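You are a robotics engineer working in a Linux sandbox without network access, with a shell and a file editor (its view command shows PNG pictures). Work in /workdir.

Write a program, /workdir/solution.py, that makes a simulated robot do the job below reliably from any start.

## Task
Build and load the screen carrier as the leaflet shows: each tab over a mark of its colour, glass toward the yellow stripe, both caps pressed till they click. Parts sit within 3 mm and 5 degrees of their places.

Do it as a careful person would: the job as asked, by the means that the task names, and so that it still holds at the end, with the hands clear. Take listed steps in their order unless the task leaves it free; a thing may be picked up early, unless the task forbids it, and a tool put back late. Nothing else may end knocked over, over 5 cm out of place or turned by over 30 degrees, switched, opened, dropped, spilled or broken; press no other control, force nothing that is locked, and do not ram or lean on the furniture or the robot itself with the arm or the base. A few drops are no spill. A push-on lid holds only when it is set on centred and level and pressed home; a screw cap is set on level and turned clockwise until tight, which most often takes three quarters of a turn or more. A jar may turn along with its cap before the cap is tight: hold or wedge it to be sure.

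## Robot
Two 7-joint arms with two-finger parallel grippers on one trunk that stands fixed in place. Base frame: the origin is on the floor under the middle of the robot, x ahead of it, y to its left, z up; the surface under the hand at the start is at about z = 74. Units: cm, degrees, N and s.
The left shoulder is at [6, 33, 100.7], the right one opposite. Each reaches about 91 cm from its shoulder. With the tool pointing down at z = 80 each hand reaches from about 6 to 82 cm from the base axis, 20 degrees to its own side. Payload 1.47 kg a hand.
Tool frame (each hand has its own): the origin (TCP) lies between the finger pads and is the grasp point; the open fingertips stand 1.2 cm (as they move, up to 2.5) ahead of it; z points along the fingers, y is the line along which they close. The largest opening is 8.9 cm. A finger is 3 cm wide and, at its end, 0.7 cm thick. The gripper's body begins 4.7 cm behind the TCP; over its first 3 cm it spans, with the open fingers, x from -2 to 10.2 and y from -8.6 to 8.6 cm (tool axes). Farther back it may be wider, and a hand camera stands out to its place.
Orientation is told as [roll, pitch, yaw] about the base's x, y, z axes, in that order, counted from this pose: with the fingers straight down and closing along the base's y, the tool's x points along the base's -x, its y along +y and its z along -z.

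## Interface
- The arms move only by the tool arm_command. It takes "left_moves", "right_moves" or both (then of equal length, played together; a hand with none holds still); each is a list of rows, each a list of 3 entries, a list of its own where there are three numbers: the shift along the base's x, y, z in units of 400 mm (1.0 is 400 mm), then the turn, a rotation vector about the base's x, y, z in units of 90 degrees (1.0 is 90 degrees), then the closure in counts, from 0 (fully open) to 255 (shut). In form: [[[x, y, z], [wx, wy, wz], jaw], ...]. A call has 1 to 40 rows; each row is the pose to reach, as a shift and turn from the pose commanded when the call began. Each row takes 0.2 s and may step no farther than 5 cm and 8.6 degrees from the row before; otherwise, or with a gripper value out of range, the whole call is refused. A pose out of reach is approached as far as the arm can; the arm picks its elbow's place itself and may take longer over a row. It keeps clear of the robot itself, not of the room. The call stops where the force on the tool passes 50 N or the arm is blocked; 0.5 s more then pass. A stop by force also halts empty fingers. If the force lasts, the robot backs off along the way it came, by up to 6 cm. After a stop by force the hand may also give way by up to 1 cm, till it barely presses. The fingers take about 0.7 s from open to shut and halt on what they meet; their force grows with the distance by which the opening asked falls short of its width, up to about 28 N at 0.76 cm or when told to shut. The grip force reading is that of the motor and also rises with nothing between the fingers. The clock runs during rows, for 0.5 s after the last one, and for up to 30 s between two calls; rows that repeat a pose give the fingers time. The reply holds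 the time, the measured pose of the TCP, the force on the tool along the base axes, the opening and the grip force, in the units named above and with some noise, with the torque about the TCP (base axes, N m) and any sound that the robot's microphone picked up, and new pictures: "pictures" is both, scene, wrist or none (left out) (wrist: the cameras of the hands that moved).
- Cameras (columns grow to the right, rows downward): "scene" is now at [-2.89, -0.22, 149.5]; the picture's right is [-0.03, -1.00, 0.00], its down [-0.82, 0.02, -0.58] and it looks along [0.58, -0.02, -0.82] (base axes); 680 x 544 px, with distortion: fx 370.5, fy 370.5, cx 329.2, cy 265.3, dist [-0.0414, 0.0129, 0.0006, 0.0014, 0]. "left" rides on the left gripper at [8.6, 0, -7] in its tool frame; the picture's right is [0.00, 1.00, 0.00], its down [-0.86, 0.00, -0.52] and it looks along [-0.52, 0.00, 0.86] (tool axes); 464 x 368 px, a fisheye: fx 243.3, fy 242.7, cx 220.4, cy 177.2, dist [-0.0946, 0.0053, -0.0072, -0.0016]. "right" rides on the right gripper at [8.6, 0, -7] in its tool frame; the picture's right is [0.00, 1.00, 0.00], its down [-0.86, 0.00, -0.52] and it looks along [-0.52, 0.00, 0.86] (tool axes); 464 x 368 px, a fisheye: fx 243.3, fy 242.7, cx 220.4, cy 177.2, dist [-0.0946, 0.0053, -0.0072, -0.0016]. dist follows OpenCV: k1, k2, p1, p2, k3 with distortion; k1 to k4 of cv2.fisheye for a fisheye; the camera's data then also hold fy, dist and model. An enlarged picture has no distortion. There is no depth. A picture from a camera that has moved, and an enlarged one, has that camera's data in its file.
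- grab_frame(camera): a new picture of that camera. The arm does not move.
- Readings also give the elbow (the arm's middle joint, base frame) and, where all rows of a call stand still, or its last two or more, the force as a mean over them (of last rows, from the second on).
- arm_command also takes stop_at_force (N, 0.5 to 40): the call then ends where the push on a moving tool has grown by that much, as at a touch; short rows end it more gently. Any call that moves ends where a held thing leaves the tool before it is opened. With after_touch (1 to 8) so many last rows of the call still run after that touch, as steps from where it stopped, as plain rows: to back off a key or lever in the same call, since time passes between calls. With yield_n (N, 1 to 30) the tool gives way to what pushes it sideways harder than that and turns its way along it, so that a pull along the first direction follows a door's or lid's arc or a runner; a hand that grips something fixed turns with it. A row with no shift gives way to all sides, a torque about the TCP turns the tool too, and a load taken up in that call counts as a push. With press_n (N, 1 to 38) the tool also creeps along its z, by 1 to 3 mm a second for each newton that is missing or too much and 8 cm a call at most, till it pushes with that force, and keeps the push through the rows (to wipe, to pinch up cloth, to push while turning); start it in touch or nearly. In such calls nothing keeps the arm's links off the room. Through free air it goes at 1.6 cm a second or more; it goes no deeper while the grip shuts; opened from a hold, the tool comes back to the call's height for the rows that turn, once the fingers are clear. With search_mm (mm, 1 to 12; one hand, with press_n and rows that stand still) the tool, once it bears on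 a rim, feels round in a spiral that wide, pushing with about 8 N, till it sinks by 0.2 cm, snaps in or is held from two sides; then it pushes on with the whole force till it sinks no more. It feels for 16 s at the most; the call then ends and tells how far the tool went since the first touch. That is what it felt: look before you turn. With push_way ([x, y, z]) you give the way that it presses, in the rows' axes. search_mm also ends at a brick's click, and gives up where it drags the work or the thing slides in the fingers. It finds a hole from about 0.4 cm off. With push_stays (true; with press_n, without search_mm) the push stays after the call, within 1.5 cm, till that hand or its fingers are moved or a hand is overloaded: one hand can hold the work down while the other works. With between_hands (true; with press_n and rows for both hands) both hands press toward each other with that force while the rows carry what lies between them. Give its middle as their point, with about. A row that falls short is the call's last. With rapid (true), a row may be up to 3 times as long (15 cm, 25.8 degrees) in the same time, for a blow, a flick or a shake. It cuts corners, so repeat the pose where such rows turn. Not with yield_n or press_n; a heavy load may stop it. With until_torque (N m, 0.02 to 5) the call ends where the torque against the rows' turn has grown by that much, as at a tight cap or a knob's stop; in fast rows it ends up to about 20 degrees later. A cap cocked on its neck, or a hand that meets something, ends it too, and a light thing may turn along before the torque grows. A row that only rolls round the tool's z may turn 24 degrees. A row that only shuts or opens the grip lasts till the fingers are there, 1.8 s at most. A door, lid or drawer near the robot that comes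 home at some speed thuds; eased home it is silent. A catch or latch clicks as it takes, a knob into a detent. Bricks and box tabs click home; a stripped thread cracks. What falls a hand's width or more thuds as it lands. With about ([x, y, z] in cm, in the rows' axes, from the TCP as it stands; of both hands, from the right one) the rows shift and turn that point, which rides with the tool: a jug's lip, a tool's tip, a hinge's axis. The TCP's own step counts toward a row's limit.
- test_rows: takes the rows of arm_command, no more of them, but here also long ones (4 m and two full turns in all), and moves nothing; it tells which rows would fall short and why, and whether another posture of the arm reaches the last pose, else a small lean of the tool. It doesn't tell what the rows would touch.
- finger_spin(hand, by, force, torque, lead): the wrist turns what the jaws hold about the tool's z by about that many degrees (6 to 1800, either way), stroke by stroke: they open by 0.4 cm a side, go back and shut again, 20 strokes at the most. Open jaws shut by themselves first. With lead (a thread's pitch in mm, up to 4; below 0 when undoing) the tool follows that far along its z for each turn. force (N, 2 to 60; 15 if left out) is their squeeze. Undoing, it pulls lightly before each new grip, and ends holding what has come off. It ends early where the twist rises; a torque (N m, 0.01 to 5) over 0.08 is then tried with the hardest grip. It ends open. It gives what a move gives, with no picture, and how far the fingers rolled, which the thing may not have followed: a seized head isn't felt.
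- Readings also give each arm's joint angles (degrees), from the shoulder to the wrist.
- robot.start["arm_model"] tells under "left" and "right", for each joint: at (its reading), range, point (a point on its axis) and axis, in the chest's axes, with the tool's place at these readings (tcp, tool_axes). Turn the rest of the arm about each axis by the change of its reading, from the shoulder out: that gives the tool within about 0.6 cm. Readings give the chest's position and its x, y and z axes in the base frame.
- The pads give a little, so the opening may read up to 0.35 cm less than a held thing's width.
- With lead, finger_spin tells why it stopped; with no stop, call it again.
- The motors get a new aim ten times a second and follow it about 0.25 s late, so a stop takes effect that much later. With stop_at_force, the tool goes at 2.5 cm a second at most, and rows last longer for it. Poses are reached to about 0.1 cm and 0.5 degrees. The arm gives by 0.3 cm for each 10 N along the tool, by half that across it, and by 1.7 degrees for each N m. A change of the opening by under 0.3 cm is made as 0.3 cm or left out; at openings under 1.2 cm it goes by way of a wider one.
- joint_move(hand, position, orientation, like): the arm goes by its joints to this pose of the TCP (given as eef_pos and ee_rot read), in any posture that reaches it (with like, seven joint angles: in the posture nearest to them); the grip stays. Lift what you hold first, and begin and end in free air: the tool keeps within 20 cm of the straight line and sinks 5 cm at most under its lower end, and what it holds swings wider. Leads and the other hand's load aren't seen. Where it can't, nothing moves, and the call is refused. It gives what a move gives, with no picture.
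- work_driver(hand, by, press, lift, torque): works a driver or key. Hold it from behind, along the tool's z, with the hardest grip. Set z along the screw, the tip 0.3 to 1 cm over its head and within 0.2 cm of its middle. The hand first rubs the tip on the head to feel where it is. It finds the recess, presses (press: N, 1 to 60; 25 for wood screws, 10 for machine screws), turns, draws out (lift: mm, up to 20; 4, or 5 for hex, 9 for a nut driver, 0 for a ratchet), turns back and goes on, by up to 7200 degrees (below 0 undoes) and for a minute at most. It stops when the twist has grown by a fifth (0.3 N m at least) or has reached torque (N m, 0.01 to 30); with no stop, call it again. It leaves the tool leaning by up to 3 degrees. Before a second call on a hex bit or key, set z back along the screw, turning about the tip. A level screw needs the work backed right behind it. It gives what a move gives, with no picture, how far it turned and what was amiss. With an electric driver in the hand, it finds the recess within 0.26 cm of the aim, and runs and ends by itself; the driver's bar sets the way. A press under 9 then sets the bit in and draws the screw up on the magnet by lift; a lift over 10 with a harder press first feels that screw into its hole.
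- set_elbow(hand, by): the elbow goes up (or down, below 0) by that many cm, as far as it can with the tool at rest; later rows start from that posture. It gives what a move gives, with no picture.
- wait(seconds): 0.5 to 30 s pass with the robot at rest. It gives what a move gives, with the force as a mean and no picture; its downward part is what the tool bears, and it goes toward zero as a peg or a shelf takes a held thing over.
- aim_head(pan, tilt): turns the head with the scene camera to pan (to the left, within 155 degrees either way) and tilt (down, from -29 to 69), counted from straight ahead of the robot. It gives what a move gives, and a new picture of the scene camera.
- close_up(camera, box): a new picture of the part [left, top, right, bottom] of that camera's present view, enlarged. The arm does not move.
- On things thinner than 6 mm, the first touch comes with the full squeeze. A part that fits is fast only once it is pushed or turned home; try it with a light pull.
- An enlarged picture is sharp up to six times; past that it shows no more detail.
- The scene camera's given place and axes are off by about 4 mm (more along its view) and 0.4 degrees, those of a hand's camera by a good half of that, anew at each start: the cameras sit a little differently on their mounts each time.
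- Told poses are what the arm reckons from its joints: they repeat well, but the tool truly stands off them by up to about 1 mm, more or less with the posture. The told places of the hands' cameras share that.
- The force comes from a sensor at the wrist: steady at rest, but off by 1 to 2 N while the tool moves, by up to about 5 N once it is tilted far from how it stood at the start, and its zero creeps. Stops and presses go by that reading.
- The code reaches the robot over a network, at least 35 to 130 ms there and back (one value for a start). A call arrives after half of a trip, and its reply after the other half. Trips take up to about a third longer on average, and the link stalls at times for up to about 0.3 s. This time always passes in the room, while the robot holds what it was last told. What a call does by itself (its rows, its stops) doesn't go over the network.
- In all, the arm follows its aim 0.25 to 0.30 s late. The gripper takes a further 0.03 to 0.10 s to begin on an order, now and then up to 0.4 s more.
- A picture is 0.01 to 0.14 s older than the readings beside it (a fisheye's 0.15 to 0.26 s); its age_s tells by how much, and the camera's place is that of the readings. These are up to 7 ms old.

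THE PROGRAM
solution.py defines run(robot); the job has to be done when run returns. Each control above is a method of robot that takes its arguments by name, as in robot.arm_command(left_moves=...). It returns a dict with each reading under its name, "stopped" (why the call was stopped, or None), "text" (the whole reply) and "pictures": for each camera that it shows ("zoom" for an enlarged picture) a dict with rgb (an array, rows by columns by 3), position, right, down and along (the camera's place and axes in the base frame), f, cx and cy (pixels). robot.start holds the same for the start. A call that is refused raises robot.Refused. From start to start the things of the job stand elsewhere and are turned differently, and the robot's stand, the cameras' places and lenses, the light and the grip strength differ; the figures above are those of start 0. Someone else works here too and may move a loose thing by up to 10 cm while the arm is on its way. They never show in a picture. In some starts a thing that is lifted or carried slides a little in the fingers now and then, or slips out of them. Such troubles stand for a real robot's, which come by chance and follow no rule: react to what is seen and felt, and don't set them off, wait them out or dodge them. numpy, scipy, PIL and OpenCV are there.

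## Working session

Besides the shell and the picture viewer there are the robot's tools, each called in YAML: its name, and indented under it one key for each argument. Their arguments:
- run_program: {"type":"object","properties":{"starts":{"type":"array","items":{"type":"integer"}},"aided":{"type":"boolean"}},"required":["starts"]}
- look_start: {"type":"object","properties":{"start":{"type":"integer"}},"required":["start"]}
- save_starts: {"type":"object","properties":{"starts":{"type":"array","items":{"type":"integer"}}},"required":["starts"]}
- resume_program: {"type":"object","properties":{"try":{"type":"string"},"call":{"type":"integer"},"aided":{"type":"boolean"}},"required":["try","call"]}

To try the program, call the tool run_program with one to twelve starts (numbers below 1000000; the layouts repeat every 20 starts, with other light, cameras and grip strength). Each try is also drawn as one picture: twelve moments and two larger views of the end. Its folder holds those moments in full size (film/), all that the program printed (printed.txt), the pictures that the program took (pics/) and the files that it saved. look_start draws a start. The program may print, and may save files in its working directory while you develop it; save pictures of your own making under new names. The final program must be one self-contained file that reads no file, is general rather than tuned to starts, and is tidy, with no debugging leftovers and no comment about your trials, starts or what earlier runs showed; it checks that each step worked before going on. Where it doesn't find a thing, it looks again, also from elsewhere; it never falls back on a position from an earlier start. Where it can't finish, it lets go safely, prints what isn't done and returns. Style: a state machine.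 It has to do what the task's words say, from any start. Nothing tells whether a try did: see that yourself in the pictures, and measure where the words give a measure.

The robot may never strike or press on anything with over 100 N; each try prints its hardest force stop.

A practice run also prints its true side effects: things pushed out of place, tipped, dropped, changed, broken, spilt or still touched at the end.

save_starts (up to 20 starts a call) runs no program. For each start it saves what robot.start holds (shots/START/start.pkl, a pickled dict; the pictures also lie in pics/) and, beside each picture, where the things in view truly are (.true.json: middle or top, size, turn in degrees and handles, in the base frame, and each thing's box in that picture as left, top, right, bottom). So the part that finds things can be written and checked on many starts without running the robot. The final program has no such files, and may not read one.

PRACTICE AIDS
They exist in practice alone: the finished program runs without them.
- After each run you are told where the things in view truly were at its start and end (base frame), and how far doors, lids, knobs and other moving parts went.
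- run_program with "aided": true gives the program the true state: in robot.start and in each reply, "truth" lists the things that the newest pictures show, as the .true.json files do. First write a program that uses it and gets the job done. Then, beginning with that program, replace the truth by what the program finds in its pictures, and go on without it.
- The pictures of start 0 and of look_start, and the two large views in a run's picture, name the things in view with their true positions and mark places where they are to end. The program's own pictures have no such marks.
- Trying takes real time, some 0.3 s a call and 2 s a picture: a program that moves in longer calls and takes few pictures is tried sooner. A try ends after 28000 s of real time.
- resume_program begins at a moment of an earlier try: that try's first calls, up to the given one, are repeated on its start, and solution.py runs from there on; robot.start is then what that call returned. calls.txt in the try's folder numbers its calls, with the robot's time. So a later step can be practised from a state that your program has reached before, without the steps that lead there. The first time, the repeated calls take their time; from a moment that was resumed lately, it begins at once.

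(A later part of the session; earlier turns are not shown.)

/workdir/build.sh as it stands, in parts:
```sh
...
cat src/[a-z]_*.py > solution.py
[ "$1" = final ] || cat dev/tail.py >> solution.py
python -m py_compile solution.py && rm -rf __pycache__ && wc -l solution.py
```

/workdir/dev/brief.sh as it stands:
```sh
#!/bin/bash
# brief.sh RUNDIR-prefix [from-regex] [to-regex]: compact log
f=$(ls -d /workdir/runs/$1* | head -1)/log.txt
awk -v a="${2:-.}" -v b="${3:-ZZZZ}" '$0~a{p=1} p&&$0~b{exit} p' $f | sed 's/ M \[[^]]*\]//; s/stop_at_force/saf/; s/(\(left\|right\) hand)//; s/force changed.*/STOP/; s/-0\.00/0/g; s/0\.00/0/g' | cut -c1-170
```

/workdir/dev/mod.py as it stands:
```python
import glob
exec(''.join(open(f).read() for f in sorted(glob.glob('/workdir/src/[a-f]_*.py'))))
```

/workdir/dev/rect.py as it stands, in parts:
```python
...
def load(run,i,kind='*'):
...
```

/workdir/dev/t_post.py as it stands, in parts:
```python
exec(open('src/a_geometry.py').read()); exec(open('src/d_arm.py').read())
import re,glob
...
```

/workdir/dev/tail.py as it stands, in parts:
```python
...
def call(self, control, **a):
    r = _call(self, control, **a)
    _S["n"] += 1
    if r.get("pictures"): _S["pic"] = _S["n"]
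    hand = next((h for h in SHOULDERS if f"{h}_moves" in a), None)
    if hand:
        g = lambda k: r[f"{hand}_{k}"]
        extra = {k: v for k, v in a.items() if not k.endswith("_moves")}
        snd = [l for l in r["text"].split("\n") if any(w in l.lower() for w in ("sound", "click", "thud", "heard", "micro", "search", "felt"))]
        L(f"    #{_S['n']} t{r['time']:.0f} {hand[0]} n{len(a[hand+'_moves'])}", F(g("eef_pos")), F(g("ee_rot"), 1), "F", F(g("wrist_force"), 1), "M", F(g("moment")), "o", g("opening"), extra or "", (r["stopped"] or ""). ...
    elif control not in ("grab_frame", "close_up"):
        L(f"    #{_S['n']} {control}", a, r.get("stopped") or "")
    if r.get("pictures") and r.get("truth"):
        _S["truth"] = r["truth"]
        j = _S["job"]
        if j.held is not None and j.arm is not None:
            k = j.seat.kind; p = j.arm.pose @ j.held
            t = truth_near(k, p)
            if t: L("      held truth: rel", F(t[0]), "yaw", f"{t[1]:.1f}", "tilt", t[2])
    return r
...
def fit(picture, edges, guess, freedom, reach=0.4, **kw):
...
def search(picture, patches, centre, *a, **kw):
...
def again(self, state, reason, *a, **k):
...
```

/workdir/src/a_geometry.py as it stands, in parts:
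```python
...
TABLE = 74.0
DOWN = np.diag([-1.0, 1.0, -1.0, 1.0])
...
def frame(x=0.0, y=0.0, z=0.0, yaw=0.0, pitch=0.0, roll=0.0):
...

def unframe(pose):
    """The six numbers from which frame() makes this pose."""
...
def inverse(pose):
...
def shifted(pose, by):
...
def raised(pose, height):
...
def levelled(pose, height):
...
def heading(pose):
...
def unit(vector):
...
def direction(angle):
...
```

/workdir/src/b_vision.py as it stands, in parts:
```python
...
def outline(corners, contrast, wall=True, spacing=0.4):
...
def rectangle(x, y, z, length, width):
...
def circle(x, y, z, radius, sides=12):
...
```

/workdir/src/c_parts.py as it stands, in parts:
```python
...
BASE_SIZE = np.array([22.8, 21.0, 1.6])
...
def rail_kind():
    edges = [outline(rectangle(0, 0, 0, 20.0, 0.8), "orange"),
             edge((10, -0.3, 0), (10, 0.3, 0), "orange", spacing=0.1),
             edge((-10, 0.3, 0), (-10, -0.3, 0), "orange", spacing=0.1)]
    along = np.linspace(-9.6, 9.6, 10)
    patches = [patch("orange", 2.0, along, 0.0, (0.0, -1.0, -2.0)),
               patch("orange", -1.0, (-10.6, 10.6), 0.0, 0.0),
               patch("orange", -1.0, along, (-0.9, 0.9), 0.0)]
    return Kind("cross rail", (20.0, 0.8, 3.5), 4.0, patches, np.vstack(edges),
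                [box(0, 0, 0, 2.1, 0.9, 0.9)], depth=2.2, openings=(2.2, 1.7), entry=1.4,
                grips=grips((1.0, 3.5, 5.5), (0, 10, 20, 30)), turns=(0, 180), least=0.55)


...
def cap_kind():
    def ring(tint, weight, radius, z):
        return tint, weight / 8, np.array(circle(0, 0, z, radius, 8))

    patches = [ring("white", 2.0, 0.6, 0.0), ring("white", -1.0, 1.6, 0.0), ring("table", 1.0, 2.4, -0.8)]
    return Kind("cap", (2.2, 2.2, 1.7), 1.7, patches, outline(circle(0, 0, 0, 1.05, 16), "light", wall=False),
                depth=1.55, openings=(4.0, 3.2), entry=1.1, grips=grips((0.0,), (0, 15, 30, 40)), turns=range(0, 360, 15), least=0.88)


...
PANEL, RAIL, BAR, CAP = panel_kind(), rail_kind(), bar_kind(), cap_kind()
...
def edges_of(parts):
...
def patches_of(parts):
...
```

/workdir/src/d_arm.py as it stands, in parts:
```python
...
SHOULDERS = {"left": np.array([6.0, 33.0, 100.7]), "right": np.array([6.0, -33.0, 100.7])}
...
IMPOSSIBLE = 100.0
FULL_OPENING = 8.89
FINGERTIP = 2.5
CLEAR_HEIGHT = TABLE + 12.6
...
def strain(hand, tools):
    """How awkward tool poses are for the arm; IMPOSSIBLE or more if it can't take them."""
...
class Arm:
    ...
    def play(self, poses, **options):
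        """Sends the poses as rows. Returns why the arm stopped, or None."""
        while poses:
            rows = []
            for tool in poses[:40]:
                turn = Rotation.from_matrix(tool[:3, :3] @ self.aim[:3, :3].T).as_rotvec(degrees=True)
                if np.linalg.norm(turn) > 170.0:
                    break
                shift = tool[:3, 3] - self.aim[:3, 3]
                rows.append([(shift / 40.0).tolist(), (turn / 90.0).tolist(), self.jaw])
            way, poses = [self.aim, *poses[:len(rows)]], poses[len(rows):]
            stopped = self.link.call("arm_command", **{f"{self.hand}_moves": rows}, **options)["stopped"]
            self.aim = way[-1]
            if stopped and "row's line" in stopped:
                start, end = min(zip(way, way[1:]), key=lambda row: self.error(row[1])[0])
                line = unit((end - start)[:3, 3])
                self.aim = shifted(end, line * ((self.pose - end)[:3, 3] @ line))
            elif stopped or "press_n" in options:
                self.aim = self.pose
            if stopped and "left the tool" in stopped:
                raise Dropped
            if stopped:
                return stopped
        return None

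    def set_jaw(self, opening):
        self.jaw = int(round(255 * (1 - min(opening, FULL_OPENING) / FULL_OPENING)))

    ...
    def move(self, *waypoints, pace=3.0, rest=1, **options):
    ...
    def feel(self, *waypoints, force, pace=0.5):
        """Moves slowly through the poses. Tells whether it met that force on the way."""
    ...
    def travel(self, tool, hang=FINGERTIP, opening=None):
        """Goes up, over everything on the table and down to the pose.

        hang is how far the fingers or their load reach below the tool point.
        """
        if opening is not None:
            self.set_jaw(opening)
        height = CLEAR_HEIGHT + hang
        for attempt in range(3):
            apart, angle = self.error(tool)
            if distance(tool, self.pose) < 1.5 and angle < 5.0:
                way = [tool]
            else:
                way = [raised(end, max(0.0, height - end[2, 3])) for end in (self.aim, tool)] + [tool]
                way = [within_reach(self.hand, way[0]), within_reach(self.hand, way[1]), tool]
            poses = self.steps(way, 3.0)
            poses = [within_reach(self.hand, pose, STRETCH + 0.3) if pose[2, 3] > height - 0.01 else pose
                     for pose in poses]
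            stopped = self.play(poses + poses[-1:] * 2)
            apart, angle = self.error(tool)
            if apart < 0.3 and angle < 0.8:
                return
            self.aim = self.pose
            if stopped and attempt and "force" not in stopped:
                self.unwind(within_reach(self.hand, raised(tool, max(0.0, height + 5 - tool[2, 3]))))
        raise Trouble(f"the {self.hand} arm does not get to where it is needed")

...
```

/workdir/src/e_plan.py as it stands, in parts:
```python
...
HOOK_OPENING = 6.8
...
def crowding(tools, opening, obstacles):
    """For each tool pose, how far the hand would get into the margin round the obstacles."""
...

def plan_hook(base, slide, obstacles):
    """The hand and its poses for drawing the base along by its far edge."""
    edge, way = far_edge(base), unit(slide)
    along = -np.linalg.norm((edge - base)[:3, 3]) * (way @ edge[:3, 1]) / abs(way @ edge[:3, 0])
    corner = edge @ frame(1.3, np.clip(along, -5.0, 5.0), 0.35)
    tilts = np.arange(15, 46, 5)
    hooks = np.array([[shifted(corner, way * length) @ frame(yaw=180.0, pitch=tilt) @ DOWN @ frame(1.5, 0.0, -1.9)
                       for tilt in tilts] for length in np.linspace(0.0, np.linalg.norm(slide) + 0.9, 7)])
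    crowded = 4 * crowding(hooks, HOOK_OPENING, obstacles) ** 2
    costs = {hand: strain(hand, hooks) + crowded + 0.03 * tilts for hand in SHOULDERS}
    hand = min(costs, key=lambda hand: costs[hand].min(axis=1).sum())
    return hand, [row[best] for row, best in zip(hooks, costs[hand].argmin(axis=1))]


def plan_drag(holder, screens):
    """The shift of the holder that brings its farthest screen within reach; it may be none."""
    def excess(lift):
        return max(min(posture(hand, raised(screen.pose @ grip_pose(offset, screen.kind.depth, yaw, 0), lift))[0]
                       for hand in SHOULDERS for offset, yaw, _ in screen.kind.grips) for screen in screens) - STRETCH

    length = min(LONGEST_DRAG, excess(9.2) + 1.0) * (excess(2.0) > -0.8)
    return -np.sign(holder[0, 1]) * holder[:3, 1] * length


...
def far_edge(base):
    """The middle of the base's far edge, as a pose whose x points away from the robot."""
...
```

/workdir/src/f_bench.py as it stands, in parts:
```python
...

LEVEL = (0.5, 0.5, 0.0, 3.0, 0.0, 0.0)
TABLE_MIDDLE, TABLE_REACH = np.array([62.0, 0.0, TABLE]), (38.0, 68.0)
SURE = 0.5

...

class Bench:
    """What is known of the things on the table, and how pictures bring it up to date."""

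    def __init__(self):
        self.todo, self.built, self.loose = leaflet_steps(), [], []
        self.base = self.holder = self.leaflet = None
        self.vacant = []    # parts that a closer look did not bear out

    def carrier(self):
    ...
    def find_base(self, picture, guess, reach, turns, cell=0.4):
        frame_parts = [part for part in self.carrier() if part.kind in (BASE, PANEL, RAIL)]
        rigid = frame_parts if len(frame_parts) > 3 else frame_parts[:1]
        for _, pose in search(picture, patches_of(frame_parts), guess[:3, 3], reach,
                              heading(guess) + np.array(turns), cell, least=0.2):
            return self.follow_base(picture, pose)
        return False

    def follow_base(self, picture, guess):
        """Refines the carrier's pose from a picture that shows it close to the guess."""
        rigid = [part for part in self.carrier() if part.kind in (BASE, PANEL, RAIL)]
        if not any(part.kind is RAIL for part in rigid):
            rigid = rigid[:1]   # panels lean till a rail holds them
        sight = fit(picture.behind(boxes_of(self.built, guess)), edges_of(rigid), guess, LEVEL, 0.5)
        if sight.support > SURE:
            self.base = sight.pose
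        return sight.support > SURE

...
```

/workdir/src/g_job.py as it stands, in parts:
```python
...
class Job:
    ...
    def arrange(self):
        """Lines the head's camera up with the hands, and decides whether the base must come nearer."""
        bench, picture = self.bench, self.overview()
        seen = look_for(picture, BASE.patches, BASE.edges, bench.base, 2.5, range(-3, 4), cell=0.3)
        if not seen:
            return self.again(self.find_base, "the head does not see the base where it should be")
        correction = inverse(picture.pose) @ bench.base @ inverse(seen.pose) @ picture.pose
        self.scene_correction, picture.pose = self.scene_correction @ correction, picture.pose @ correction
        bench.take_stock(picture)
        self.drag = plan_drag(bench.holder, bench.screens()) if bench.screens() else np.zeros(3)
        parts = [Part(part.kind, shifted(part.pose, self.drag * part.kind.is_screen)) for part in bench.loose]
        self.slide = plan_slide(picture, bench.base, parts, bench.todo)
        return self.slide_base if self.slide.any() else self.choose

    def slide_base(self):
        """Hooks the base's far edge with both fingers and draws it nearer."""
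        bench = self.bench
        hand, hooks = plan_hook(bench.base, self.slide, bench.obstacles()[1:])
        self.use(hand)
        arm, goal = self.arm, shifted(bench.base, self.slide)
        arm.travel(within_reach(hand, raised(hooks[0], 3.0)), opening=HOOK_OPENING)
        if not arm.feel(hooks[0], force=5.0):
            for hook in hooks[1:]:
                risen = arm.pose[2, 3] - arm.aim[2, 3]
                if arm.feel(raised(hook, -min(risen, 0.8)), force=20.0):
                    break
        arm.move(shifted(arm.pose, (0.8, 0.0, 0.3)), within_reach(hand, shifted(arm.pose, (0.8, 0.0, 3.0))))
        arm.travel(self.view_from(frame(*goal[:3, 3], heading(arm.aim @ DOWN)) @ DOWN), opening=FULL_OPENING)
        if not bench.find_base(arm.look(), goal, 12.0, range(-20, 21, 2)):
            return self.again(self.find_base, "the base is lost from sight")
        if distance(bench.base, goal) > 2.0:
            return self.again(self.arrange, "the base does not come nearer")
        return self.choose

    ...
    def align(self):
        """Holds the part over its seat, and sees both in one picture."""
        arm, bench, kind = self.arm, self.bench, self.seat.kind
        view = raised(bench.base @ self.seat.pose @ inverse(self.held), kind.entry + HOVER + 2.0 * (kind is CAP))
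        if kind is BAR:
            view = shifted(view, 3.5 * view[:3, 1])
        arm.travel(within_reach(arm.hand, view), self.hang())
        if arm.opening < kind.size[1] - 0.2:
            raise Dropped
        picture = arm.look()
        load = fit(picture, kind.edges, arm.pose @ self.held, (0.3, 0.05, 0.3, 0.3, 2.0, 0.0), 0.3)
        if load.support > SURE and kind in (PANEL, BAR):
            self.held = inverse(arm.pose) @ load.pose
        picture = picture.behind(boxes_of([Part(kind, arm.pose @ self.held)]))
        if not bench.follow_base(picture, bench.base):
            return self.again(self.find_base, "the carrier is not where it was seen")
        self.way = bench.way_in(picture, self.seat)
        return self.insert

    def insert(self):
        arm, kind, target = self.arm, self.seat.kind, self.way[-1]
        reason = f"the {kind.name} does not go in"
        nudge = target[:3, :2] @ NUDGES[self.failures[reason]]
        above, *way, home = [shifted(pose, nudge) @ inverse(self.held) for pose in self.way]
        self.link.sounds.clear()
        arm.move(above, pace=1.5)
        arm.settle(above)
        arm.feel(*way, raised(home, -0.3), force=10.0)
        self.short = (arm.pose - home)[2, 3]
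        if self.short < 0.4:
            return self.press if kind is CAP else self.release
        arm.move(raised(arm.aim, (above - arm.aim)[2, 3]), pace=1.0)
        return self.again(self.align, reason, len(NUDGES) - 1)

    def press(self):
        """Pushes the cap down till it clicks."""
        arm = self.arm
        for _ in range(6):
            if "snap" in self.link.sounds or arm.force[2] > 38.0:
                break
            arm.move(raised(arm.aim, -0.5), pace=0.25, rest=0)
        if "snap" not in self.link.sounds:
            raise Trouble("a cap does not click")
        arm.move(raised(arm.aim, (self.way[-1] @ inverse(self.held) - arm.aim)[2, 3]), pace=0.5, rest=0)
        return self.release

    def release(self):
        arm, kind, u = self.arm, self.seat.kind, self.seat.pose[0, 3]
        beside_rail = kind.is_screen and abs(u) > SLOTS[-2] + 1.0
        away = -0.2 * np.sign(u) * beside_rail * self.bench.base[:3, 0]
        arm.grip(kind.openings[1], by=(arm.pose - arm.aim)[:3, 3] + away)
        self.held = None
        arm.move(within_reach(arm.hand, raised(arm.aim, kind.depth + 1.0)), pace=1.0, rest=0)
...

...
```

View /workdir/view/a.png

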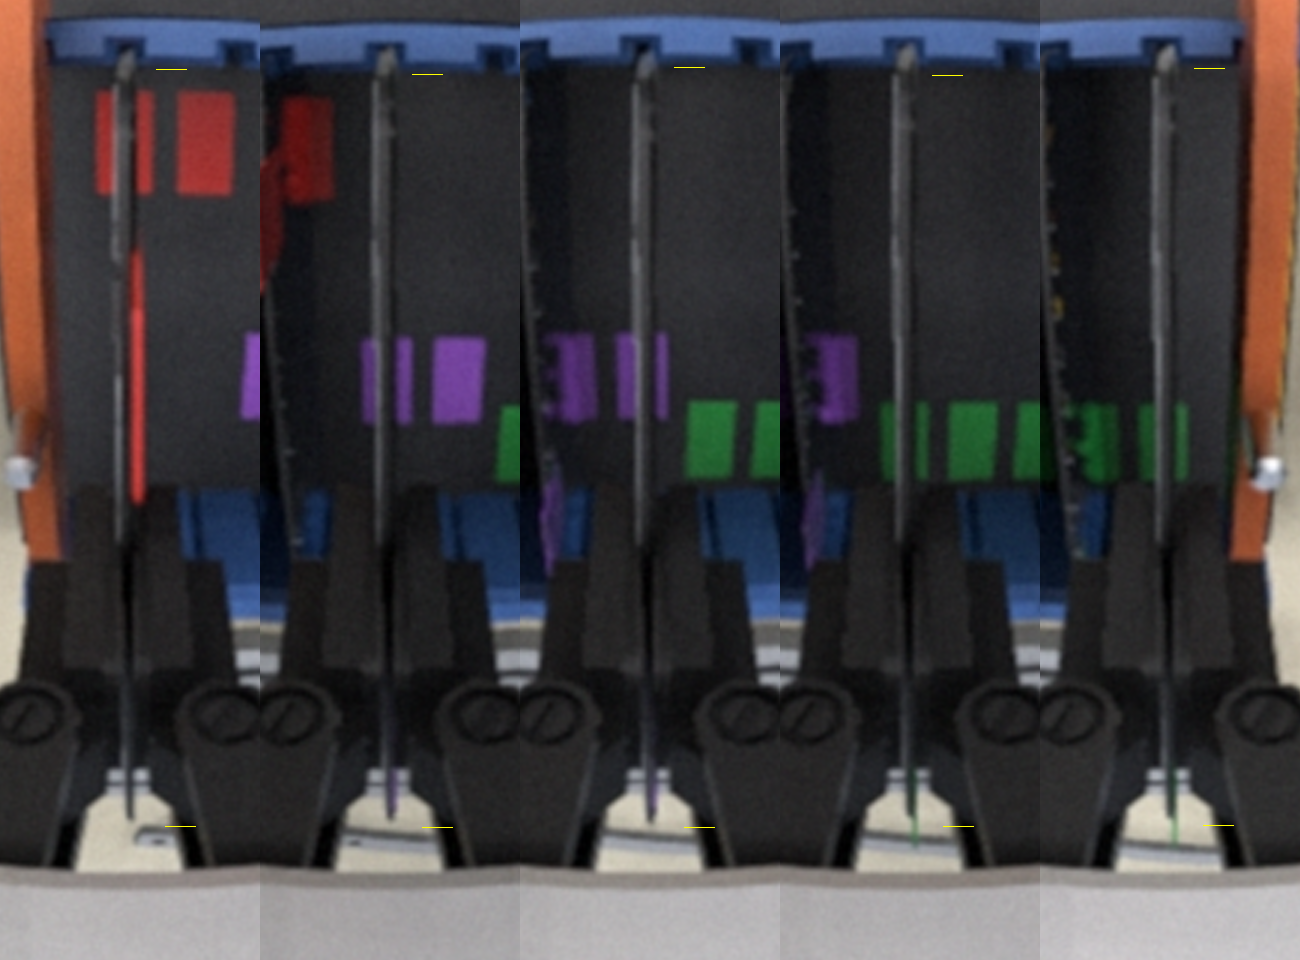

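```bash
cd /workdir && tail -14 runs/015_start10/log.txt | cut -c1-200; echo; dev/brief.sh 015_start14 "^slide_base" | head -24
```

```text
      fit27 pic76 base sup 0.36 of 272 moved [0.17 0.06 0.00 0.51 0.00 0.00] at [70.30 2.72 74.00 7.62] truth [-1.59 0.19 0.00] -0.6 tilt 0
!! AGAIN the head does not see the base where it should be
      slide [0.00 0.00 0.00] drag [0.00 0.00 0.00]
find_base side panel step 0
    #77 aim_head {'pan': 0.0, 'tilt': 48.0} 
      search pic80 group 0.2s 0.88[70.0 2.8 6.0]
      fit28 pic80 group sup 0.36 of 272 moved [0.28 -0.11 0.00 1.63 0.00 0.00] at [70.29 2.72 74.00 7.63] 
    #81 t158 l n19 [70.03 29.64 97.99] [0.0 19.9 177.2] F [-0.5 0.4 -0.1] M [-0.06 -0.05 0.00] o 8.89   
      search pic82 group 0.2s 0.88[68.4 2.8 6.0]
      fit29 pic82 group sup 0.93 of 255 moved [0.11 0.04 0.00 0.85 0.00 0.00] at [68.51 2.85 74.00 6.85] 
calibrate side panel step 0
    #83 t163 l n21 [69.46 6.21 89.36] [-0.1 0.5 67.3] F [-0.2 -0.4 -0.5] M [0.04 -0.02 0.00] o 8.89   
    #84 t164 l n3 [69.52 6.28 89.37] [-0.1 0.5 66.5] F [-0.1 -0.2 -0.1] M [0.02 -0.02 0.01] o 8.89   
    #85 t164 l n3 [69.49 6.07 89.24] [-0.6 0.3 65.5] F [-0.1 0.0 0.0] M [0.00 -0.02 -0.01] o 8.89   

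slide_base side panel step 0
    #25 t66 l n32 [78.55 -1.17 79.73] [-0.1 40.0 -174.9] F [0.3 0.1 0.3] o 6.8   
    #26 t68 l n6 [78.54 -1.18 76.83] [-0.1 40.0 -174.9] F [0.2 0.1 0.1] o 6.8 {'saf': 5.0}  
    #27 t69 l n3 [77.64 -1.22 76.96] [0.1 30.3 -174.7] F [4.9 1.3 2.0] o 6.8 {'saf': 20.0}  
    #28 t71 l n3 [76.64 -1.31 77.22] [0.4 25.6 -174.7] F [7.0 1.3 5.6] o 6.8 {'saf': 20.0}  
    #29 t72 l n3 [75.72 -1.41 77.32] [0.5 21.5 -174.7] F [10.7 1.4 10.4] o 6.85 {'saf': 20.0}  
    #30 t73 l n4 [74.14 -1.53 77.53] [0.5 26.2 -174.6] F [11.6 1.3 11.9] o 6.85 {'saf': 20.0}  
    #31 t74 l n3 [73.16 -1.55 77.45] [0.3 16.6 -174.6] F [12.5 1.7 13.0] o 6.93 {'saf': 20.0}  
    #32 t76 l n3 [72.49 -1.67 77.08] [0.6 16.0 -174.6] F [1.0 0.5 0.6] o 6.76 {'saf': 20.0} row 2 : the held thing left the tool; the commanded pose is 
recover side panel step 0
    #33 t78 l n6 [72.49 -1.62 89.18] [0.6 16.0 -174.6] F [0.3 -0.2 -0.1] o 6.76   
    #35 t84 l n28 [35.97 57.01 102.00] [-0.1 0.0 -140.0] F [0.2 -0.1 0.1] o 6.76   
    #36 aim_head {'pan': 0.0, 'tilt': 48.0} 
```

```bash
cd /workdir && python - <<'E'
import re
def sub(f,a,b,n=1):
    s=open(f).read(); assert s.count(a)>=1,(f,a); open(f,'w').write(s.replace(a,b,n))
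# cap + rail models
sub('src/c_parts.py','outline(circle(0, 0, 0, 1.05, 16), "light", wall=False)','outline(circle(0, 0, -0.12, 1.085, 16), "light", wall=False)')
sub('src/c_parts.py','edges = [outline(rectangle(0, 0, 0, 20.0, 0.8), "orange"),','edges = [outline(rectangle(0, 0, 0, 20.0, 0.81), "orange"),')
# arm
sub('src/d_arm.py','''            if stopped and "left the tool" in stopped:
                raise Dropped''','''            if stopped and "left the tool" in stopped and self.jaw == SHUT:
                raise Dropped''')
sub('src/d_arm.py','FULL_OPENING = 8.89\n','FULL_OPENING, SHUT = 8.89, 255\n')
sub('src/d_arm.py','int(round(255 * (1','int(round(SHUT * (1')
sub('src/d_arm.py','''        height = CLEAR_HEIGHT + hang
        for attempt in range(3):
            apart''','''        for attempt in range(3):
            height = CLEAR_HEIGHT + hang + 3.0 * attempt
            apart''')
sub('src/d_arm.py','if apart < 0.3 and angle < 0.8:','if apart < 0.5 and angle < 2.0:')
# hook
s=open('src/e_plan.py').read()
a=s.index('def plan_hook'); b=s.index('def plan_drag(')
s=s[:a]+'''def plan_hook(base, slide, obstacles):
    """The hand and its poses for drawing the base along by its far edge.

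    The hand leans less as it comes nearer, and rolls about the line on which it touches.
    """
    edge, way = far_edge(base), unit(slide)
    along = -np.linalg.norm((edge - base)[:3, 3]) * (way @ edge[:3, 1]) / abs(way @ edge[:3, 0])
    touch = edge @ frame(0.7, np.clip(along, -5.0, 5.0), BASE_SIZE[2])
    lengths = np.linspace(0.0, np.linalg.norm(slide) + 1.0, 5)
    tilts = np.array([np.linspace(first, last, len(lengths))
                      for first in range(10, 46, 5) for last in range(5, first + 1, 5)])
    hooks = np.array([[shifted(touch, way * length) @ frame(yaw=180.0, pitch=tilt) @ DOWN @ frame(1.5, 0.0, -0.6)
                       for length, tilt in zip(lengths, row)] for row in tilts])
    awkward = 4 * crowding(hooks, HOOK_OPENING, obstacles) ** 2 + 0.03 * tilts
    costs = {hand: (strain(hand, hooks) + awkward).sum(axis=1) + 0.05 * np.ptp(tilts, axis=1) for hand in SHOULDERS}
    hand = min(costs, key=lambda hand: costs[hand].min())
    return hand, hooks[costs[hand].argmin()]


'''+s[b:]
open('src/e_plan.py','w').write(s)
sub('src/g_job.py','''        if not arm.feel(hooks[0], force=5.0):
            for hook in hooks[1:]:
                risen = arm.pose[2, 3] - arm.aim[2, 3]
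                if arm.feel(raised(hook, -min(risen, 0.8)), force=20.0):
                    break
''','''        if not arm.feel(hooks[0], force=5.0):
            arm.feel(*hooks[1:], force=20.0)
''')
# scene fits
sub('src/f_bench.py','LEVEL = (0.5, 0.5, 0.0, 3.0, 0.0, 0.0)\n','LEVEL = (0.5, 0.5, 0.0, 3.0, 0.0, 0.0)\nFROM_AFAR = (1.0, 1.0, 1.0, 3.0, 0.3, 0.3)\n')
sub('src/f_bench.py','''        rigid = frame_parts if len(frame_parts) > 3 else frame_parts[:1]
        for _, pose in search(picture, patches_of(frame_parts), guess[:3, 3], reach,
                              heading(guess) + np.array(turns), cell, least=0.2):
            return self.follow_base(picture, pose)
        return False

    def follow_base(self, picture, guess):''','''        for _, pose in search(picture, patches_of(frame_parts), guess[:3, 3], reach,
                              heading(guess) + np.array(turns), cell, least=0.2):
            return self.follow_base(picture, pose) or self.follow_base(picture, pose, FROM_AFAR)
        return False

    def follow_base(self, picture, guess, freedom=LEVEL):''')
sub('src/f_bench.py','''edges_of(rigid), guess, LEVEL, 0.5)
        if sight.support > SURE:
            self.base = sight.pose''','''edges_of(rigid), guess, freedom, 0.5)
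        if sight.support > SURE:
            self.base = levelled(sight.pose, TABLE)''')
sub('src/g_job.py','bench.base, 2.5, range(-3, 4), cell=0.3)','bench.base, 3.5, range(-3, 4), FROM_AFAR, 0.3)')
# load fit
sub('src/f_bench.py','''class Bench:''','''def see_load(picture, kind, tool, held):
    """The part's pose in the tool's frame, for it may have slid down or turned between the fingers."""
    if kind.is_screen or kind is CAP:
        return held
    pinch = inverse(held) @ frame(z=1.5)
    guesses = [tool @ held @ pinch @ frame(pitch=pitch) @ inverse(pinch) @ frame(z=-slid)
               for slid in (0.0, 0.6, 1.2) for pitch in (0.0, -4.0, 4.0) if slid or not pitch]
    sights = [fit(picture, kind.edges, guess, (0.2, 0.05, 0.4, 0.3, 3.0, 0.0), 0.3) for guess in guesses]
    best = max(sights, key=lambda sight: sight.support + 0.1 * (sight is sights[0]))
    return inverse(tool) @ best.pose if best.support > SURE else held


class Bench:''')
sub('src/g_job.py','''        load = fit(picture, kind.edges, arm.pose @ self.held, (0.3, 0.05, 0.3, 0.3, 2.0, 0.0), 0.3)
        if load.support > SURE and kind in (PANEL, BAR):
            self.held = inverse(arm.pose) @ load.pose
''','''        self.held = see_load(picture, kind, arm.pose, self.held)
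''')
sub('src/g_job.py','''        if self.short < 0.4:
            return self.press if kind is CAP else self.release
''','''        if kind is CAP:
            return self.press
        if self.short < 0.2 + 0.3 * kind.entry:
            return self.release
''')
s=open('src/g_job.py').read()
a=s.index('    def press(self)'); b=s.index('    def release(self)')
s=s[:a]+'''    def press(self):
        """Feels the cap onto its pin, and pushes it down till it clicks."""
        arm = self.arm
        if "snap" not in self.link.sounds:
            arm.move(arm.aim, press_n=30.0, search_mm=4.0, push_way=[0.0, 0.0, -1.0])
        if "snap" in self.link.sounds:
            return self.release
        arm.move(raised(arm.aim, 2.0), pace=1.0)
        return self.again(self.align, "the cap does not click")

'''+s[b:]
open('src/g_job.py','w').write(s)
sub('dev/tail.py','"heard", "micro", "search", "felt"','"heard", "micro", "search", "felt", "touch", "sank"')
E
./build.sh && cat > dev/t_hook.py <<'E'
import sys; sys.path.insert(0,'/workdir/dev')
from mod import *
for x,y,h,l in [(65.8,-2.2,5,8),(68.7,2.7,7,10),(70.3,-6.6,183,12),(65.4,11.5,261,6),(65.8,-4.4,16,6)]:
    b=frame(x,y,TABLE,h); hand,hooks=plan_hook(b,-direction(heading(far_edge(b)))*l,[])
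    print(hand,[round(unframe(k@DOWN)[4]) for k in hooks],strain(hand,hooks).round(1))
E
python dev/t_hook.py
```

```text
1538 solution.py
right [25, 20, 15, 10, 5] [0. 0. 0. 0. 0.]
left [35, 28, 20, 12, 5] [0. 0. 0. 0. 0.]
right [30, 24, 18, 11, 5] [0.8 0.  0.  0.  0. ]
left [15, 13, 10, 8, 5] [0. 0. 0. 0. 0.]
right [25, 20, 15, 10, 5] [0. 0. 0. 0. 0.]
```

run_program:
  starts: [2,7,10,14,3,4]
  aided: true

```text
start 2: the program ran to its end; ended at 586 s after 287 calls; force stops 0; side effects: carrier cap is still touched; picture: runs/016_start2/film.png
truly, at the start (base frame, cm): carrier base middle [58.1, 4.1, 74.8], turned 91.0 degrees; ribbed side panel middle [64.3, 36.2, 77.8], turned -92.0 degrees; notched cross rail middle [64.1, 29.0, 77.3], turned -2.0 degrees; ribbed side panel middle [64.2, 32.4, 77.8], turned -92.0 degrees; notched cross rail middle [64.0, 25.2, 77.3], turned -2.0 degrees; keeper bar middle [74.9, 54.3, 74.5], turned -49.0 degrees; green-tabbed screen middle [62.7, -18.0, 78.9], turned -91.0 degrees; green-tabbed screen middle [54.0, -17.8, 78.9], turned -91.0 degrees; green-tabbed screen middle [68.5, -18.2, 78.9], turned 89.0 degrees; purple-tabbed screen middle [51.1, -17.8, 79.0], turned -91.0 degrees; purple-tabbed screen middle [59.8, -18.0, 79.0], turned 89.0 degrees; red-tabbed screen middle [56.9, -17.9, 79.1], turned -91.0 degrees; red-tabbed screen middle [65.6, -18.1, 79.1], turned -91.0 degrees; locking cap middle [48.0, -32.6, 74.8], turned -67.0 degrees; locking cap middle [77.2, -17.8, 74.8], turned 41.0 degrees; slotted panel holder middle [64.2, 30.9, 74.7], turned -92.0 degrees
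truly, at the end (base frame, cm): carrier base middle [58.1, 4.1, 74.8], turned 91.0 degrees; ribbed side panel middle [58.2, -4.3, 77.9], turned 91.0 degrees; notched cross rail middle [67.5, 4.2, 82.6], turned -89.0 degrees; ribbed side panel middle [58.0, 12.4, 77.9], turned -89.0 degrees; notched cross rail middle [48.7, 4.0, 82.6], turned -89.0 degrees; keeper bar middle [58.2, 4.1, 83.7], turned -89.0 degrees; green-tabbed screen middle [62.9, 4.1, 79.9], turned 91.0 degrees; green-tabbed screen middle [60.5, 4.1, 79.9], turned 91.0 degrees; green-tabbed screen middle [65.2, 4.1, 79.9], turned 91.0 degrees; purple-tabbed screen middle [55.7, 4.0, 80.0], turned 91.0 degrees; purple-tabbed screen middle [58.1, 4.1, 80.0], turned 91.0 degrees; red-tabbed screen middle [50.9, 4.0, 80.1], turned 91.0 degrees; red-tabbed screen middle [53.3, 4.0, 80.1], turned 91.0 degrees; locking cap middle [48.8, 4.0, 86.6], turned -120.0 degrees; locking cap middle [77.2, -17.8, 74.8], turned 41.0 degrees; slotted screen holder middle [59.8, -18.0, 75.1], turned -91.0 degrees
again: 12 the cap does not click
again: 12 the cap does not click
again: 12 the cap does not click
again: 12 the cap does not click
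again: 12 the cap does not click
Stopped because the cap does not click. Not done: cap, cap

start 7: the program ran to its end; ended at 635 s after 319 calls; force stops 0; side effects: carrier cap is still touched; picture: runs/016_start7/film.png
truly, at the start (base frame, cm): carrier base middle [60.4, 9.3, 74.8], turned -2.0 degrees; ribbed side panel middle [62.9, 37.5, 77.8], turned -81.0 degrees; notched cross rail middle [64.1, 30.4, 77.3], turned 9.0 degrees; ribbed side panel middle [63.6, 33.8, 77.8], turned -81.0 degrees; notched cross rail middle [64.8, 26.6, 77.3], turned 9.0 degrees; keeper bar middle [73.9, 52.0, 74.5], turned 61.0 degrees; green-tabbed screen middle [72.6, -14.6, 78.9], turned -91.0 degrees; green-tabbed screen middle [63.9, -14.4, 78.9], turned -91.0 degrees; green-tabbed screen middle [78.4, -14.7, 78.9], turned 89.0 degrees; purple-tabbed screen middle [61.0, -14.4, 79.0], turned -91.0 degrees; purple-tabbed screen middle [69.7, -14.6, 79.0], turned 89.0 degrees; red-tabbed screen middle [66.8, -14.5, 79.1], turned -91.0 degrees; red-tabbed screen middle [75.5, -14.7, 79.1], turned -91.0 degrees; locking cap middle [80.3, -28.7, 74.8], turned -55.0 degrees; slotted panel holder middle [63.8, 32.2, 74.7], turned -81.0 degrees; slotted screen holder middle [69.7, -14.6, 75.1], turned -91.0 degrees
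truly, at the end (base frame, cm): carrier base middle [60.5, 9.3, 74.8], turned -2.0 degrees; ribbed side panel middle [52.1, 9.5, 77.9], turned -2.0 degrees; notched cross rail middle [60.1, -0.2, 82.6], turned -2.0 degrees; ribbed side panel middle [68.8, 8.9, 77.9], turned 178.0 degrees; notched cross rail middle [60.8, 18.5, 82.6], turned -2.0 degrees; keeper bar middle [60.4, 9.1, 83.7], turned 179.0 degrees; green-tabbed screen middle [60.3, 4.4, 79.9], turned -2.0 degrees; green-tabbed screen middle [60.4, 6.8, 79.9], turned -2.0 degrees; green-tabbed screen middle [60.2, 2.0, 79.9], turned -2.0 degrees; purple-tabbed screen middle [60.6, 11.6, 80.0], turned -2.0 degrees; purple-tabbed screen middle [60.5, 9.2, 80.0], turned -2.0 degrees; red-tabbed screen middle [60.7, 16.4, 80.1], turned -2.0 degrees; red-tabbed screen middle [60.6, 14.0, 80.1], turned -2.0 degrees; locking cap middle [60.0, -0.3, 86.6], turned 173.0 degrees; locking cap middle [60.8, 18.5, 85.1], turned 2.0 degrees; slotted screen holder middle [64.5, -14.5, 75.1], turned -92.0 degrees
again: 12 the cap does not click
again: 12 the cap does not click
again: 13 the cap does not click
again: 13 the cap does not click
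again: 13 the cap does not click
again: 13 the cap does not click
again: 13 the cap does not click
Stopped because the cap does not click. Not done: cap

start 10: the program ran to its end; ended at 296 s after 160 calls; force stops 0; side effects: none; picture: runs/016_start10/film.png
truly, at the start (base frame, cm): carrier base middle [68.7, 2.7, 74.8], turned -83.0 degrees; ribbed side panel middle [70.4, 29.5, 77.8], turned -91.0 degrees; notched cross rail middle [70.2, 22.2, 77.3], turned -1.0 degrees; ribbed side panel middle [70.3, 25.7, 77.8], turned -91.0 degrees; notched cross rail middle [70.2, 18.4, 77.3], turned -1.0 degrees; keeper bar middle [64.6, 41.9, 74.5], turned 95.0 degrees; green-tabbed screen middle [73.8, -22.2, 78.9], turned -82.0 degrees; green-tabbed screen middle [65.2, -23.4, 78.9], turned -82.0 degrees; green-tabbed screen middle [79.6, -21.4, 78.9], turned 98.0 degrees; purple-tabbed screen middle [62.3, -23.8, 79.0], turned -82.0 degrees; purple-tabbed screen middle [70.9, -22.6, 79.0], turned 98.0 degrees; red-tabbed screen middle [68.1, -23.0, 79.1], turned -82.0 degrees; red-tabbed screen middle [76.7, -21.8, 79.1], turned -82.0 degrees; locking cap middle [53.1, -20.0, 74.8], turned -131.0 degrees; locking cap middle [64.2, -45.6, 74.8], turned 26.0 degrees; slotted panel holder middle [70.3, 24.1, 74.7], turned -91.0 degrees
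truly, at the end (base frame, cm): carrier base middle [59.6, 1.1, 74.8], turned -82.0 degrees; ribbed side panel middle [58.5, 9.4, 77.9], turned -82.0 degrees; notched cross rail middle [50.3, -0.1, 82.6], turned 98.0 degrees; ribbed side panel middle [60.8, -7.1, 77.9], turned 98.0 degrees; notched cross rail middle [68.9, 2.4, 82.6], turned 98.0 degrees; keeper bar middle [64.6, 41.9, 74.5], turned 95.0 degrees; green-tabbed screen middle [70.2, -22.8, 78.9], turned -83.0 degrees; green-tabbed screen middle [61.6, -23.9, 78.9], turned -83.0 degrees; green-tabbed screen middle [76.0, -22.1, 78.9], turned 97.0 degrees; purple-tabbed screen middle [58.5, -24.4, 79.1], turned -83.0 degrees; purple-tabbed screen middle [67.0, -23.2, 79.0], turned 97.0 degrees; red-tabbed screen middle [64.4, -23.6, 79.1], turned -83.0 degrees; red-tabbed screen middle [73.1, -22.4, 79.1], turned -83.0 degrees; locking cap middle [53.1, -20.0, 74.8], turned -131.0 degrees; locking cap middle [64.2, -45.6, 74.8], turned 26.0 degrees; slotted screen holder middle [67.3, -23.2, 75.1], turned -83.0 degrees
again: 0 the base does not come nearer
again: 4 the fingers miss the red screen
again: 4 the fingers miss the red screen
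again: 4 the fingers miss the red screen
again: 4 the fingers miss the red screen
again: 4 the fingers miss the red screen
Stopped because the fingers miss the red screen. Not done: red screen, red screen, purple screen, purple screen, green screen, green screen, green screen, keeper bar, cap, cap

start 14: the program ran to its end; ended at 443 s after 270 calls; force stops 0; side effects: carrier screen is still touched; picture: runs/016_start14/film.png
truly, at the start (base frame, cm): carrier base middle [65.8, -2.2, 74.8], turned -85.0 degrees; ribbed side panel middle [66.2, 27.2, 77.8], turned -91.0 degrees; notched cross rail middle [66.0, 19.9, 77.3], turned -1.0 degrees; ribbed side panel middle [66.1, 23.4, 77.8], turned -91.0 degrees; notched cross rail middle [65.9, 16.1, 77.3], turned -1.0 degrees; keeper bar middle [59.9, 43.4, 74.5], turned -98.0 degrees; green-tabbed screen middle [68.2, -26.8, 78.9], turned -83.0 degrees; green-tabbed screen middle [59.6, -27.9, 78.9], turned -83.0 degrees; green-tabbed screen middle [74.0, -26.2, 78.9], turned 97.0 degrees; purple-tabbed screen middle [56.7, -28.2, 79.0], turned -83.0 degrees; purple-tabbed screen middle [65.3, -27.2, 79.0], turned 97.0 degrees; red-tabbed screen middle [62.5, -27.5, 79.1], turned -83.0 degrees; red-tabbed screen middle [71.1, -26.5, 79.1], turned -83.0 degrees; locking cap middle [64.8, -44.7, 74.8], turned -76.0 degrees; locking cap middle [55.7, -42.3, 74.8], turned 50.0 degrees
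truly, at the end (base frame, cm): carrier base middle [61.9, -2.6, 74.8], turned -85.0 degrees; ribbed side panel middle [66.6, 27.3, 76.0], turned -89.0 degrees; notched cross rail middle [52.5, -3.0, 80.6], turned 95.0 degrees; ribbed side panel middle [62.7, -11.3, 77.9], turned -85.0 degrees; notched cross rail middle [71.2, -1.3, 80.6], turned -85.0 degrees; keeper bar middle [59.9, 43.4, 74.5], turned -98.0 degrees; green-tabbed screen middle [68.2, -26.8, 78.9], turned -83.0 degrees; green-tabbed screen middle [59.6, -27.9, 78.9], turned -83.0 degrees; green-tabbed screen middle [74.0, -26.2, 78.9], turned 97.0 degrees; purple-tabbed screen middle [56.7, -28.2, 79.0], turned -83.0 degrees; purple-tabbed screen middle [65.3, -27.2, 79.0], turned 97.0 degrees; red-tabbed screen middle [69.1, -1.8, 80.1], turned -85.0 degrees; red-tabbed screen middle [35.7, -56.8, 98.4], turned -40.0 degrees; locking cap middle [64.8, -44.7, 74.8], turned -76.0 degrees; locking cap middle [55.7, -42.3, 74.8], turned 50.0 degrees
again: 0 the base does not come nearer
again: 0 the side panel slips from the fingers
again: 0 the side panel is not where it was seen
again: 0 the side panel is not where it was seen
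again: 0 the side panel is not where it was seen
again: 0 a side panel is not to be seen
again: 0 the fingers miss the side panel
again: 0 the fingers miss the side panel
again: 0 the fingers miss the side panel
again: 0 the fingers miss the side panel
again: 1 the side panel is not where it was seen
again: 1 the side panel does not go in
again: 1 the side panel does not go in
again: 1 the side panel does not go in
again: 1 the side panel does not go in
again: 1 the side panel does not go in
again: 3 the cross rail does not go in
again: 5 the carrier is not where it was seen
Stopped because the base is not to be seen. Not done: red screen, purple screen, purple screen, green screen, green screen, green screen, keeper bar, cap, cap

start 3: the program ran to its end; ended at 481 s after 283 calls; force stops 0; side effects: carrier keeper is still touched; picture: runs/016_start3/film.png
truly, at the start (base frame, cm): carrier base middle [58.3, -10.0, 74.8], turned -90.0 degrees; ribbed side panel middle [57.7, 16.5, 77.8], turned -95.0 degrees; notched cross rail middle [57.1, 9.2, 77.3], turned -5.0 degrees; ribbed side panel middle [57.4, 12.7, 77.8], turned -95.0 degrees; notched cross rail middle [56.8, 5.4, 77.3], turned -5.0 degrees; keeper bar middle [69.8, 27.5, 74.5], turned 110.0 degrees; green-tabbed screen middle [63.3, -31.3, 78.9], turned -89.0 degrees; green-tabbed screen middle [54.6, -31.4, 78.9], turned -89.0 degrees; green-tabbed screen middle [69.1, -31.2, 78.9], turned 91.0 degrees; purple-tabbed screen middle [51.7, -31.4, 79.0], turned -89.0 degrees; purple-tabbed screen middle [60.4, -31.3, 79.0], turned 91.0 degrees; red-tabbed screen middle [57.5, -31.4, 79.1], turned -89.0 degrees; red-tabbed screen middle [66.2, -31.2, 79.1], turned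 -89.0 degrees; locking cap middle [73.0, -44.5, 74.8], turned -30.0 degrees; locking cap middle [44.6, -40.3, 74.8], turned 100.0 degrees; slotted panel holder middle [57.2, 11.1, 74.7], turned -95.0 degrees
truly, at the end (base frame, cm): carrier base middle [58.3, -10.0, 74.8], turned -90.0 degrees; ribbed side panel middle [58.4, -1.6, 77.9], turned -90.0 degrees; notched cross rail middle [67.8, -10.0, 82.6], turned -90.0 degrees; ribbed side panel middle [58.4, -18.3, 77.9], turned 90.0 degrees; notched cross rail middle [49.0, -10.0, 82.6], turned 90.0 degrees; keeper bar middle [58.4, -6.8, 86.6], turned -89.0 degrees; green-tabbed screen middle [53.6, -10.0, 79.9], turned -90.0 degrees; green-tabbed screen middle [56.0, -10.0, 79.9], turned -90.0 degrees; green-tabbed screen middle [51.2, -10.0, 79.9], turned -90.0 degrees; purple-tabbed screen middle [60.8, -10.1, 80.0], turned -90.0 degrees; purple-tabbed screen middle [58.3, -10.1, 80.0], turned -90.0 degrees; red-tabbed screen middle [65.5, -10.1, 80.1], turned -90.0 degrees; red-tabbed screen middle [63.2, -9.9, 80.1], turned -90.0 degrees; locking cap middle [73.0, -44.5, 74.8], turned -30.0 degrees; locking cap middle [44.6, -40.3, 74.8], turned 100.0 degrees; slotted panel holder middle [57.2, 11.1, 74.7], turned -95.0 degrees
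again: 11 the keeper bar does not go in
again: 11 the keeper bar does not go in
again: 11 the keeper bar does not go in
again: 11 the keeper bar does not go in
again: 11 the keeper bar does not go in
again: 11 the keeper bar does not go in
again: 11 the keeper bar does not go in
again: 11 the keeper bar does not go in
Stopped because the keeper bar does not go in. Not done: keeper bar, cap, cap

start 4: the program ran to its end; ended at 598 s after 316 calls; force stops 0; side effects: carrier cap is still touched; picture: runs/016_start4/film.png
truly, at the start (base frame, cm): carrier base middle [56.5, -5.2, 74.8], turned -75.0 degrees; ribbed side panel middle [62.9, 25.6, 77.8], turned -93.0 degrees; notched cross rail middle [62.6, 18.3, 77.3], turned -3.0 degrees; ribbed side panel middle [62.7, 21.8, 77.8], turned -93.0 degrees; notched cross rail middle [62.4, 14.5, 77.3], turned -3.0 degrees; keeper bar middle [60.9, 41.3, 74.5], turned -97.0 degrees; green-tabbed screen middle [64.0, -32.8, 78.9], turned -85.0 degrees; green-tabbed screen middle [55.4, -33.6, 78.9], turned -85.0 degrees; green-tabbed screen middle [69.8, -32.3, 78.9], turned 95.0 degrees; purple-tabbed screen middle [52.5, -33.8, 79.0], turned -85.0 degrees; purple-tabbed screen middle [61.2, -33.1, 79.0], turned 95.0 degrees; red-tabbed screen middle [58.3, -33.3, 79.1], turned -85.0 degrees; red-tabbed screen middle [66.9, -32.5, 79.1], turned -85.0 degrees; locking cap middle [40.6, -45.7, 74.8], turned 116.0 degrees; locking cap middle [39.8, -26.5, 74.8], turned 18.0 degrees; slotted panel holder middle [62.7, 20.2, 74.7], turned -93.0 degrees
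truly, at the end (base frame, cm): carrier base middle [56.5, -5.2, 74.8], turned -75.0 degrees; ribbed side panel middle [54.3, 2.9, 77.9], turned -75.0 degrees; notched cross rail middle [65.5, -2.7, 82.6], turned 105.0 degrees; ribbed side panel middle [58.7, -13.2, 77.9], turned 105.0 degrees; notched cross rail middle [47.4, -7.7, 82.6], turned -75.0 degrees; keeper bar middle [56.4, -5.2, 83.7], turned 106.0 degrees; green-tabbed screen middle [51.8, -6.4, 79.9], turned -75.0 degrees; green-tabbed screen middle [54.1, -5.8, 79.9], turned -75.0 degrees; green-tabbed screen middle [49.5, -7.0, 79.9], turned -75.0 degrees; purple-tabbed screen middle [58.8, -4.5, 80.0], turned -75.0 degrees; purple-tabbed screen middle [56.5, -5.1, 80.0], turned -75.0 degrees; red-tabbed screen middle [63.4, -3.2, 80.1], turned -75.0 degrees; red-tabbed screen middle [61.1, -3.9, 80.1], turned -75.0 degrees; locking cap middle [65.3, -2.6, 86.6], turned 161.0 degrees; locking cap middle [39.8, -26.5, 74.8], turned 18.0 degrees; carrier leaflet middle [87.0, -1.6, 87.3], turned -93.0 degrees
again: 3 the cross rail does not go in
again: 3 the cross rail does not go in
again: 3 the cross rail does not go in
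again: 3 the cross rail does not go in
again: 5 the red screen does not go in
again: 7 the purple screen does not go in
again: 12 the cap does not click
again: 12 the cap does not click
again: 12 the cap does not click
again: 12 the cap does not click
again: 12 the cap does not click
Stopped because the cap does not click. Not done: cap, cap
```

```bash
cd /workdir && dev/brief.sh 016_start2 "^insert cap" | grep -v "fit[0-9]" | head -14 | cut -c1-260; grep -h "press_n" runs/016_start{2,7,4}/log.txt | sed 's/M \[[^]]*\]//; s/{.*}//' | cut -c1-220 | head -14
```

```text
insert cap step 12
    #254 t466 r n3 [48.41 3.88 88.84] [0.0 -0.5 -179.4] F [-0.5 0.8 0.5] o 2.12   
    #255 t468 r n5 [48.46 3.99 87.00] [-0.1 -0.3 -179.3] F [-1.4 -0.1 6.2] o 2.12 {'saf': 10.0}  
      short 0.05
press cap step 12
    #256 t485 r n2 [48.46 4.06 86.98] [0.0 0.0 179.8] F [0.6 -0.4 8.3] o 2.12 {'press_n': 30.0, 'search_mm': 4.0, 'push_way': [0.0, 0.0, -1.0]}  ['the right tool went sin
    #257 t486 r n3 [48.30 3.98 88.50] [0.0 -0.3 -179.3] F [-0.2 0.7 0.3] o 2.12   
!! AGAIN the cap does not click
align cap step 12
    #258 t487 r n3 [48.26 3.79 90.33] [0.0 -0.3 -178.2] F [-0.6 0.8 0.0] o 2.12   
    #259 t488 r n3 [48.47 3.85 90.83] [0.0 -0.3 -178.8] F [-0.3 0.7 0.4] o 2.12   
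      held truth: rel [-0.23 -0.05 0.07] yaw 56.8 tilt 2
insert cap step 12
    #261 t490 r n3 [48.48 3.83 88.84] [0.0 -0.3 -178.8] F [-0.3 0.6 0.6] o 2.12   
    #256 t485 r n2 [48.46 4.06 86.98] [0.0 0.0 179.8] F [0.6 -0.4 8.3]  o 2.12   ['the right tool went since the first touch: [-0.02, 0.06, -0.02]']
    #263 t509 r n2 [48.57 4.11 86.98] [-0.1 0.2 179.9] F [0.2 0.0 8.0]  o 2.16   ['the right tool went since the first touch: [-0.03, 0.08, -0.01]']
    #271 t534 r n2 [48.54 4.11 86.95] [0.1 0.5 -179.8] F [-0.3 0.2 8.2]  o 2.16   ['the right tool went since the first touch: [0.0, 0.1, -0.01]']
    #279 t559 r n2 [48.69 4.09 86.81] [-0.2 0.2 -178.6] F [-1.3 -0.8 9.3]  o 2.16   ['the right tool went since the first touch: [0.06, 0.1, -0.01]']
    #286 t584 r n2 [48.73 4.13 86.83] [-0.1 0.3 179.7] F [-0.4 0.1 8.0]  o 2.16   ['the right tool went since the first touch: [0.0, 0.1, 0.0]']
    #254 t460 r n2 [60.36 18.57 87.35] [0.1 15.2 -167.7] F [-0.4 -1.4 8.3]  o 2.16   ['the right tool went since the first touch: [0.0, 0.11, -0.01]']
    #261 t485 r n2 [60.35 18.44 87.36] [-0.2 15.3 -168.2] F [0.0 0.4 7.6]  o 2.16   ['the right tool went since the first touch: [0.0, 0.01, 0.0]']
    #269 t496 r n2 [60.44 18.47 87.23] [-0.7 15.9 -167.4] F [-0.1 0.2 1.6]  o 2.16  row 2 (right hand): it sank and bears again, or is held from two sides ['the right tool went since the first touch: [0.16, 0.04, -0.95]'
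    #288 t539 r n2 [59.69 0.92 87.41] [-0.6 30.1 100.1] F [0.9 -0.6 7.3]  o 2.2   ['the right tool went since the first touch: [-0.39, 0.0, 0.0]']
    #295 t562 r n2 [59.89 0.99 87.42] [-0.3 30.4 102.0] F [0.2 -1.7 9.2]  o 2.2   ['the right tool went since the first touch: [0.05, 0.05, -0.01]']
    #302 t585 r n2 [59.97 0.97 87.39] [-0.6 30.7 101.4] F [0.3 -2.2 9.3]  o 2.2   ['the right tool went since the first touch: [0.01, 0.06, -0.02]']
    #310 t609 r n2 [60.12 0.92 87.42] [-0.5 30.3 102.6] F [-0.2 -1.9 8.9]  o 2.2   ['the right tool went since the first touch: [0.07, 0.04, -0.01]']
    #318 t634 r n2 [59.87 0.86 87.40] [-0.7 30.6 102.6] F [0.5 -1.0 8.7]  o 2.2   ['the right tool went since the first touch: [-0.24, -0.01, -0.03]']
    #285 t499 r n2 [65.31 -2.12 87.26] [-0.5 15.1 103.4] F [-0.7 -0.2 7.7]  o 2.16   ['the right tool went since the first touch: [-0.01, 0.06, -0.01]']
```

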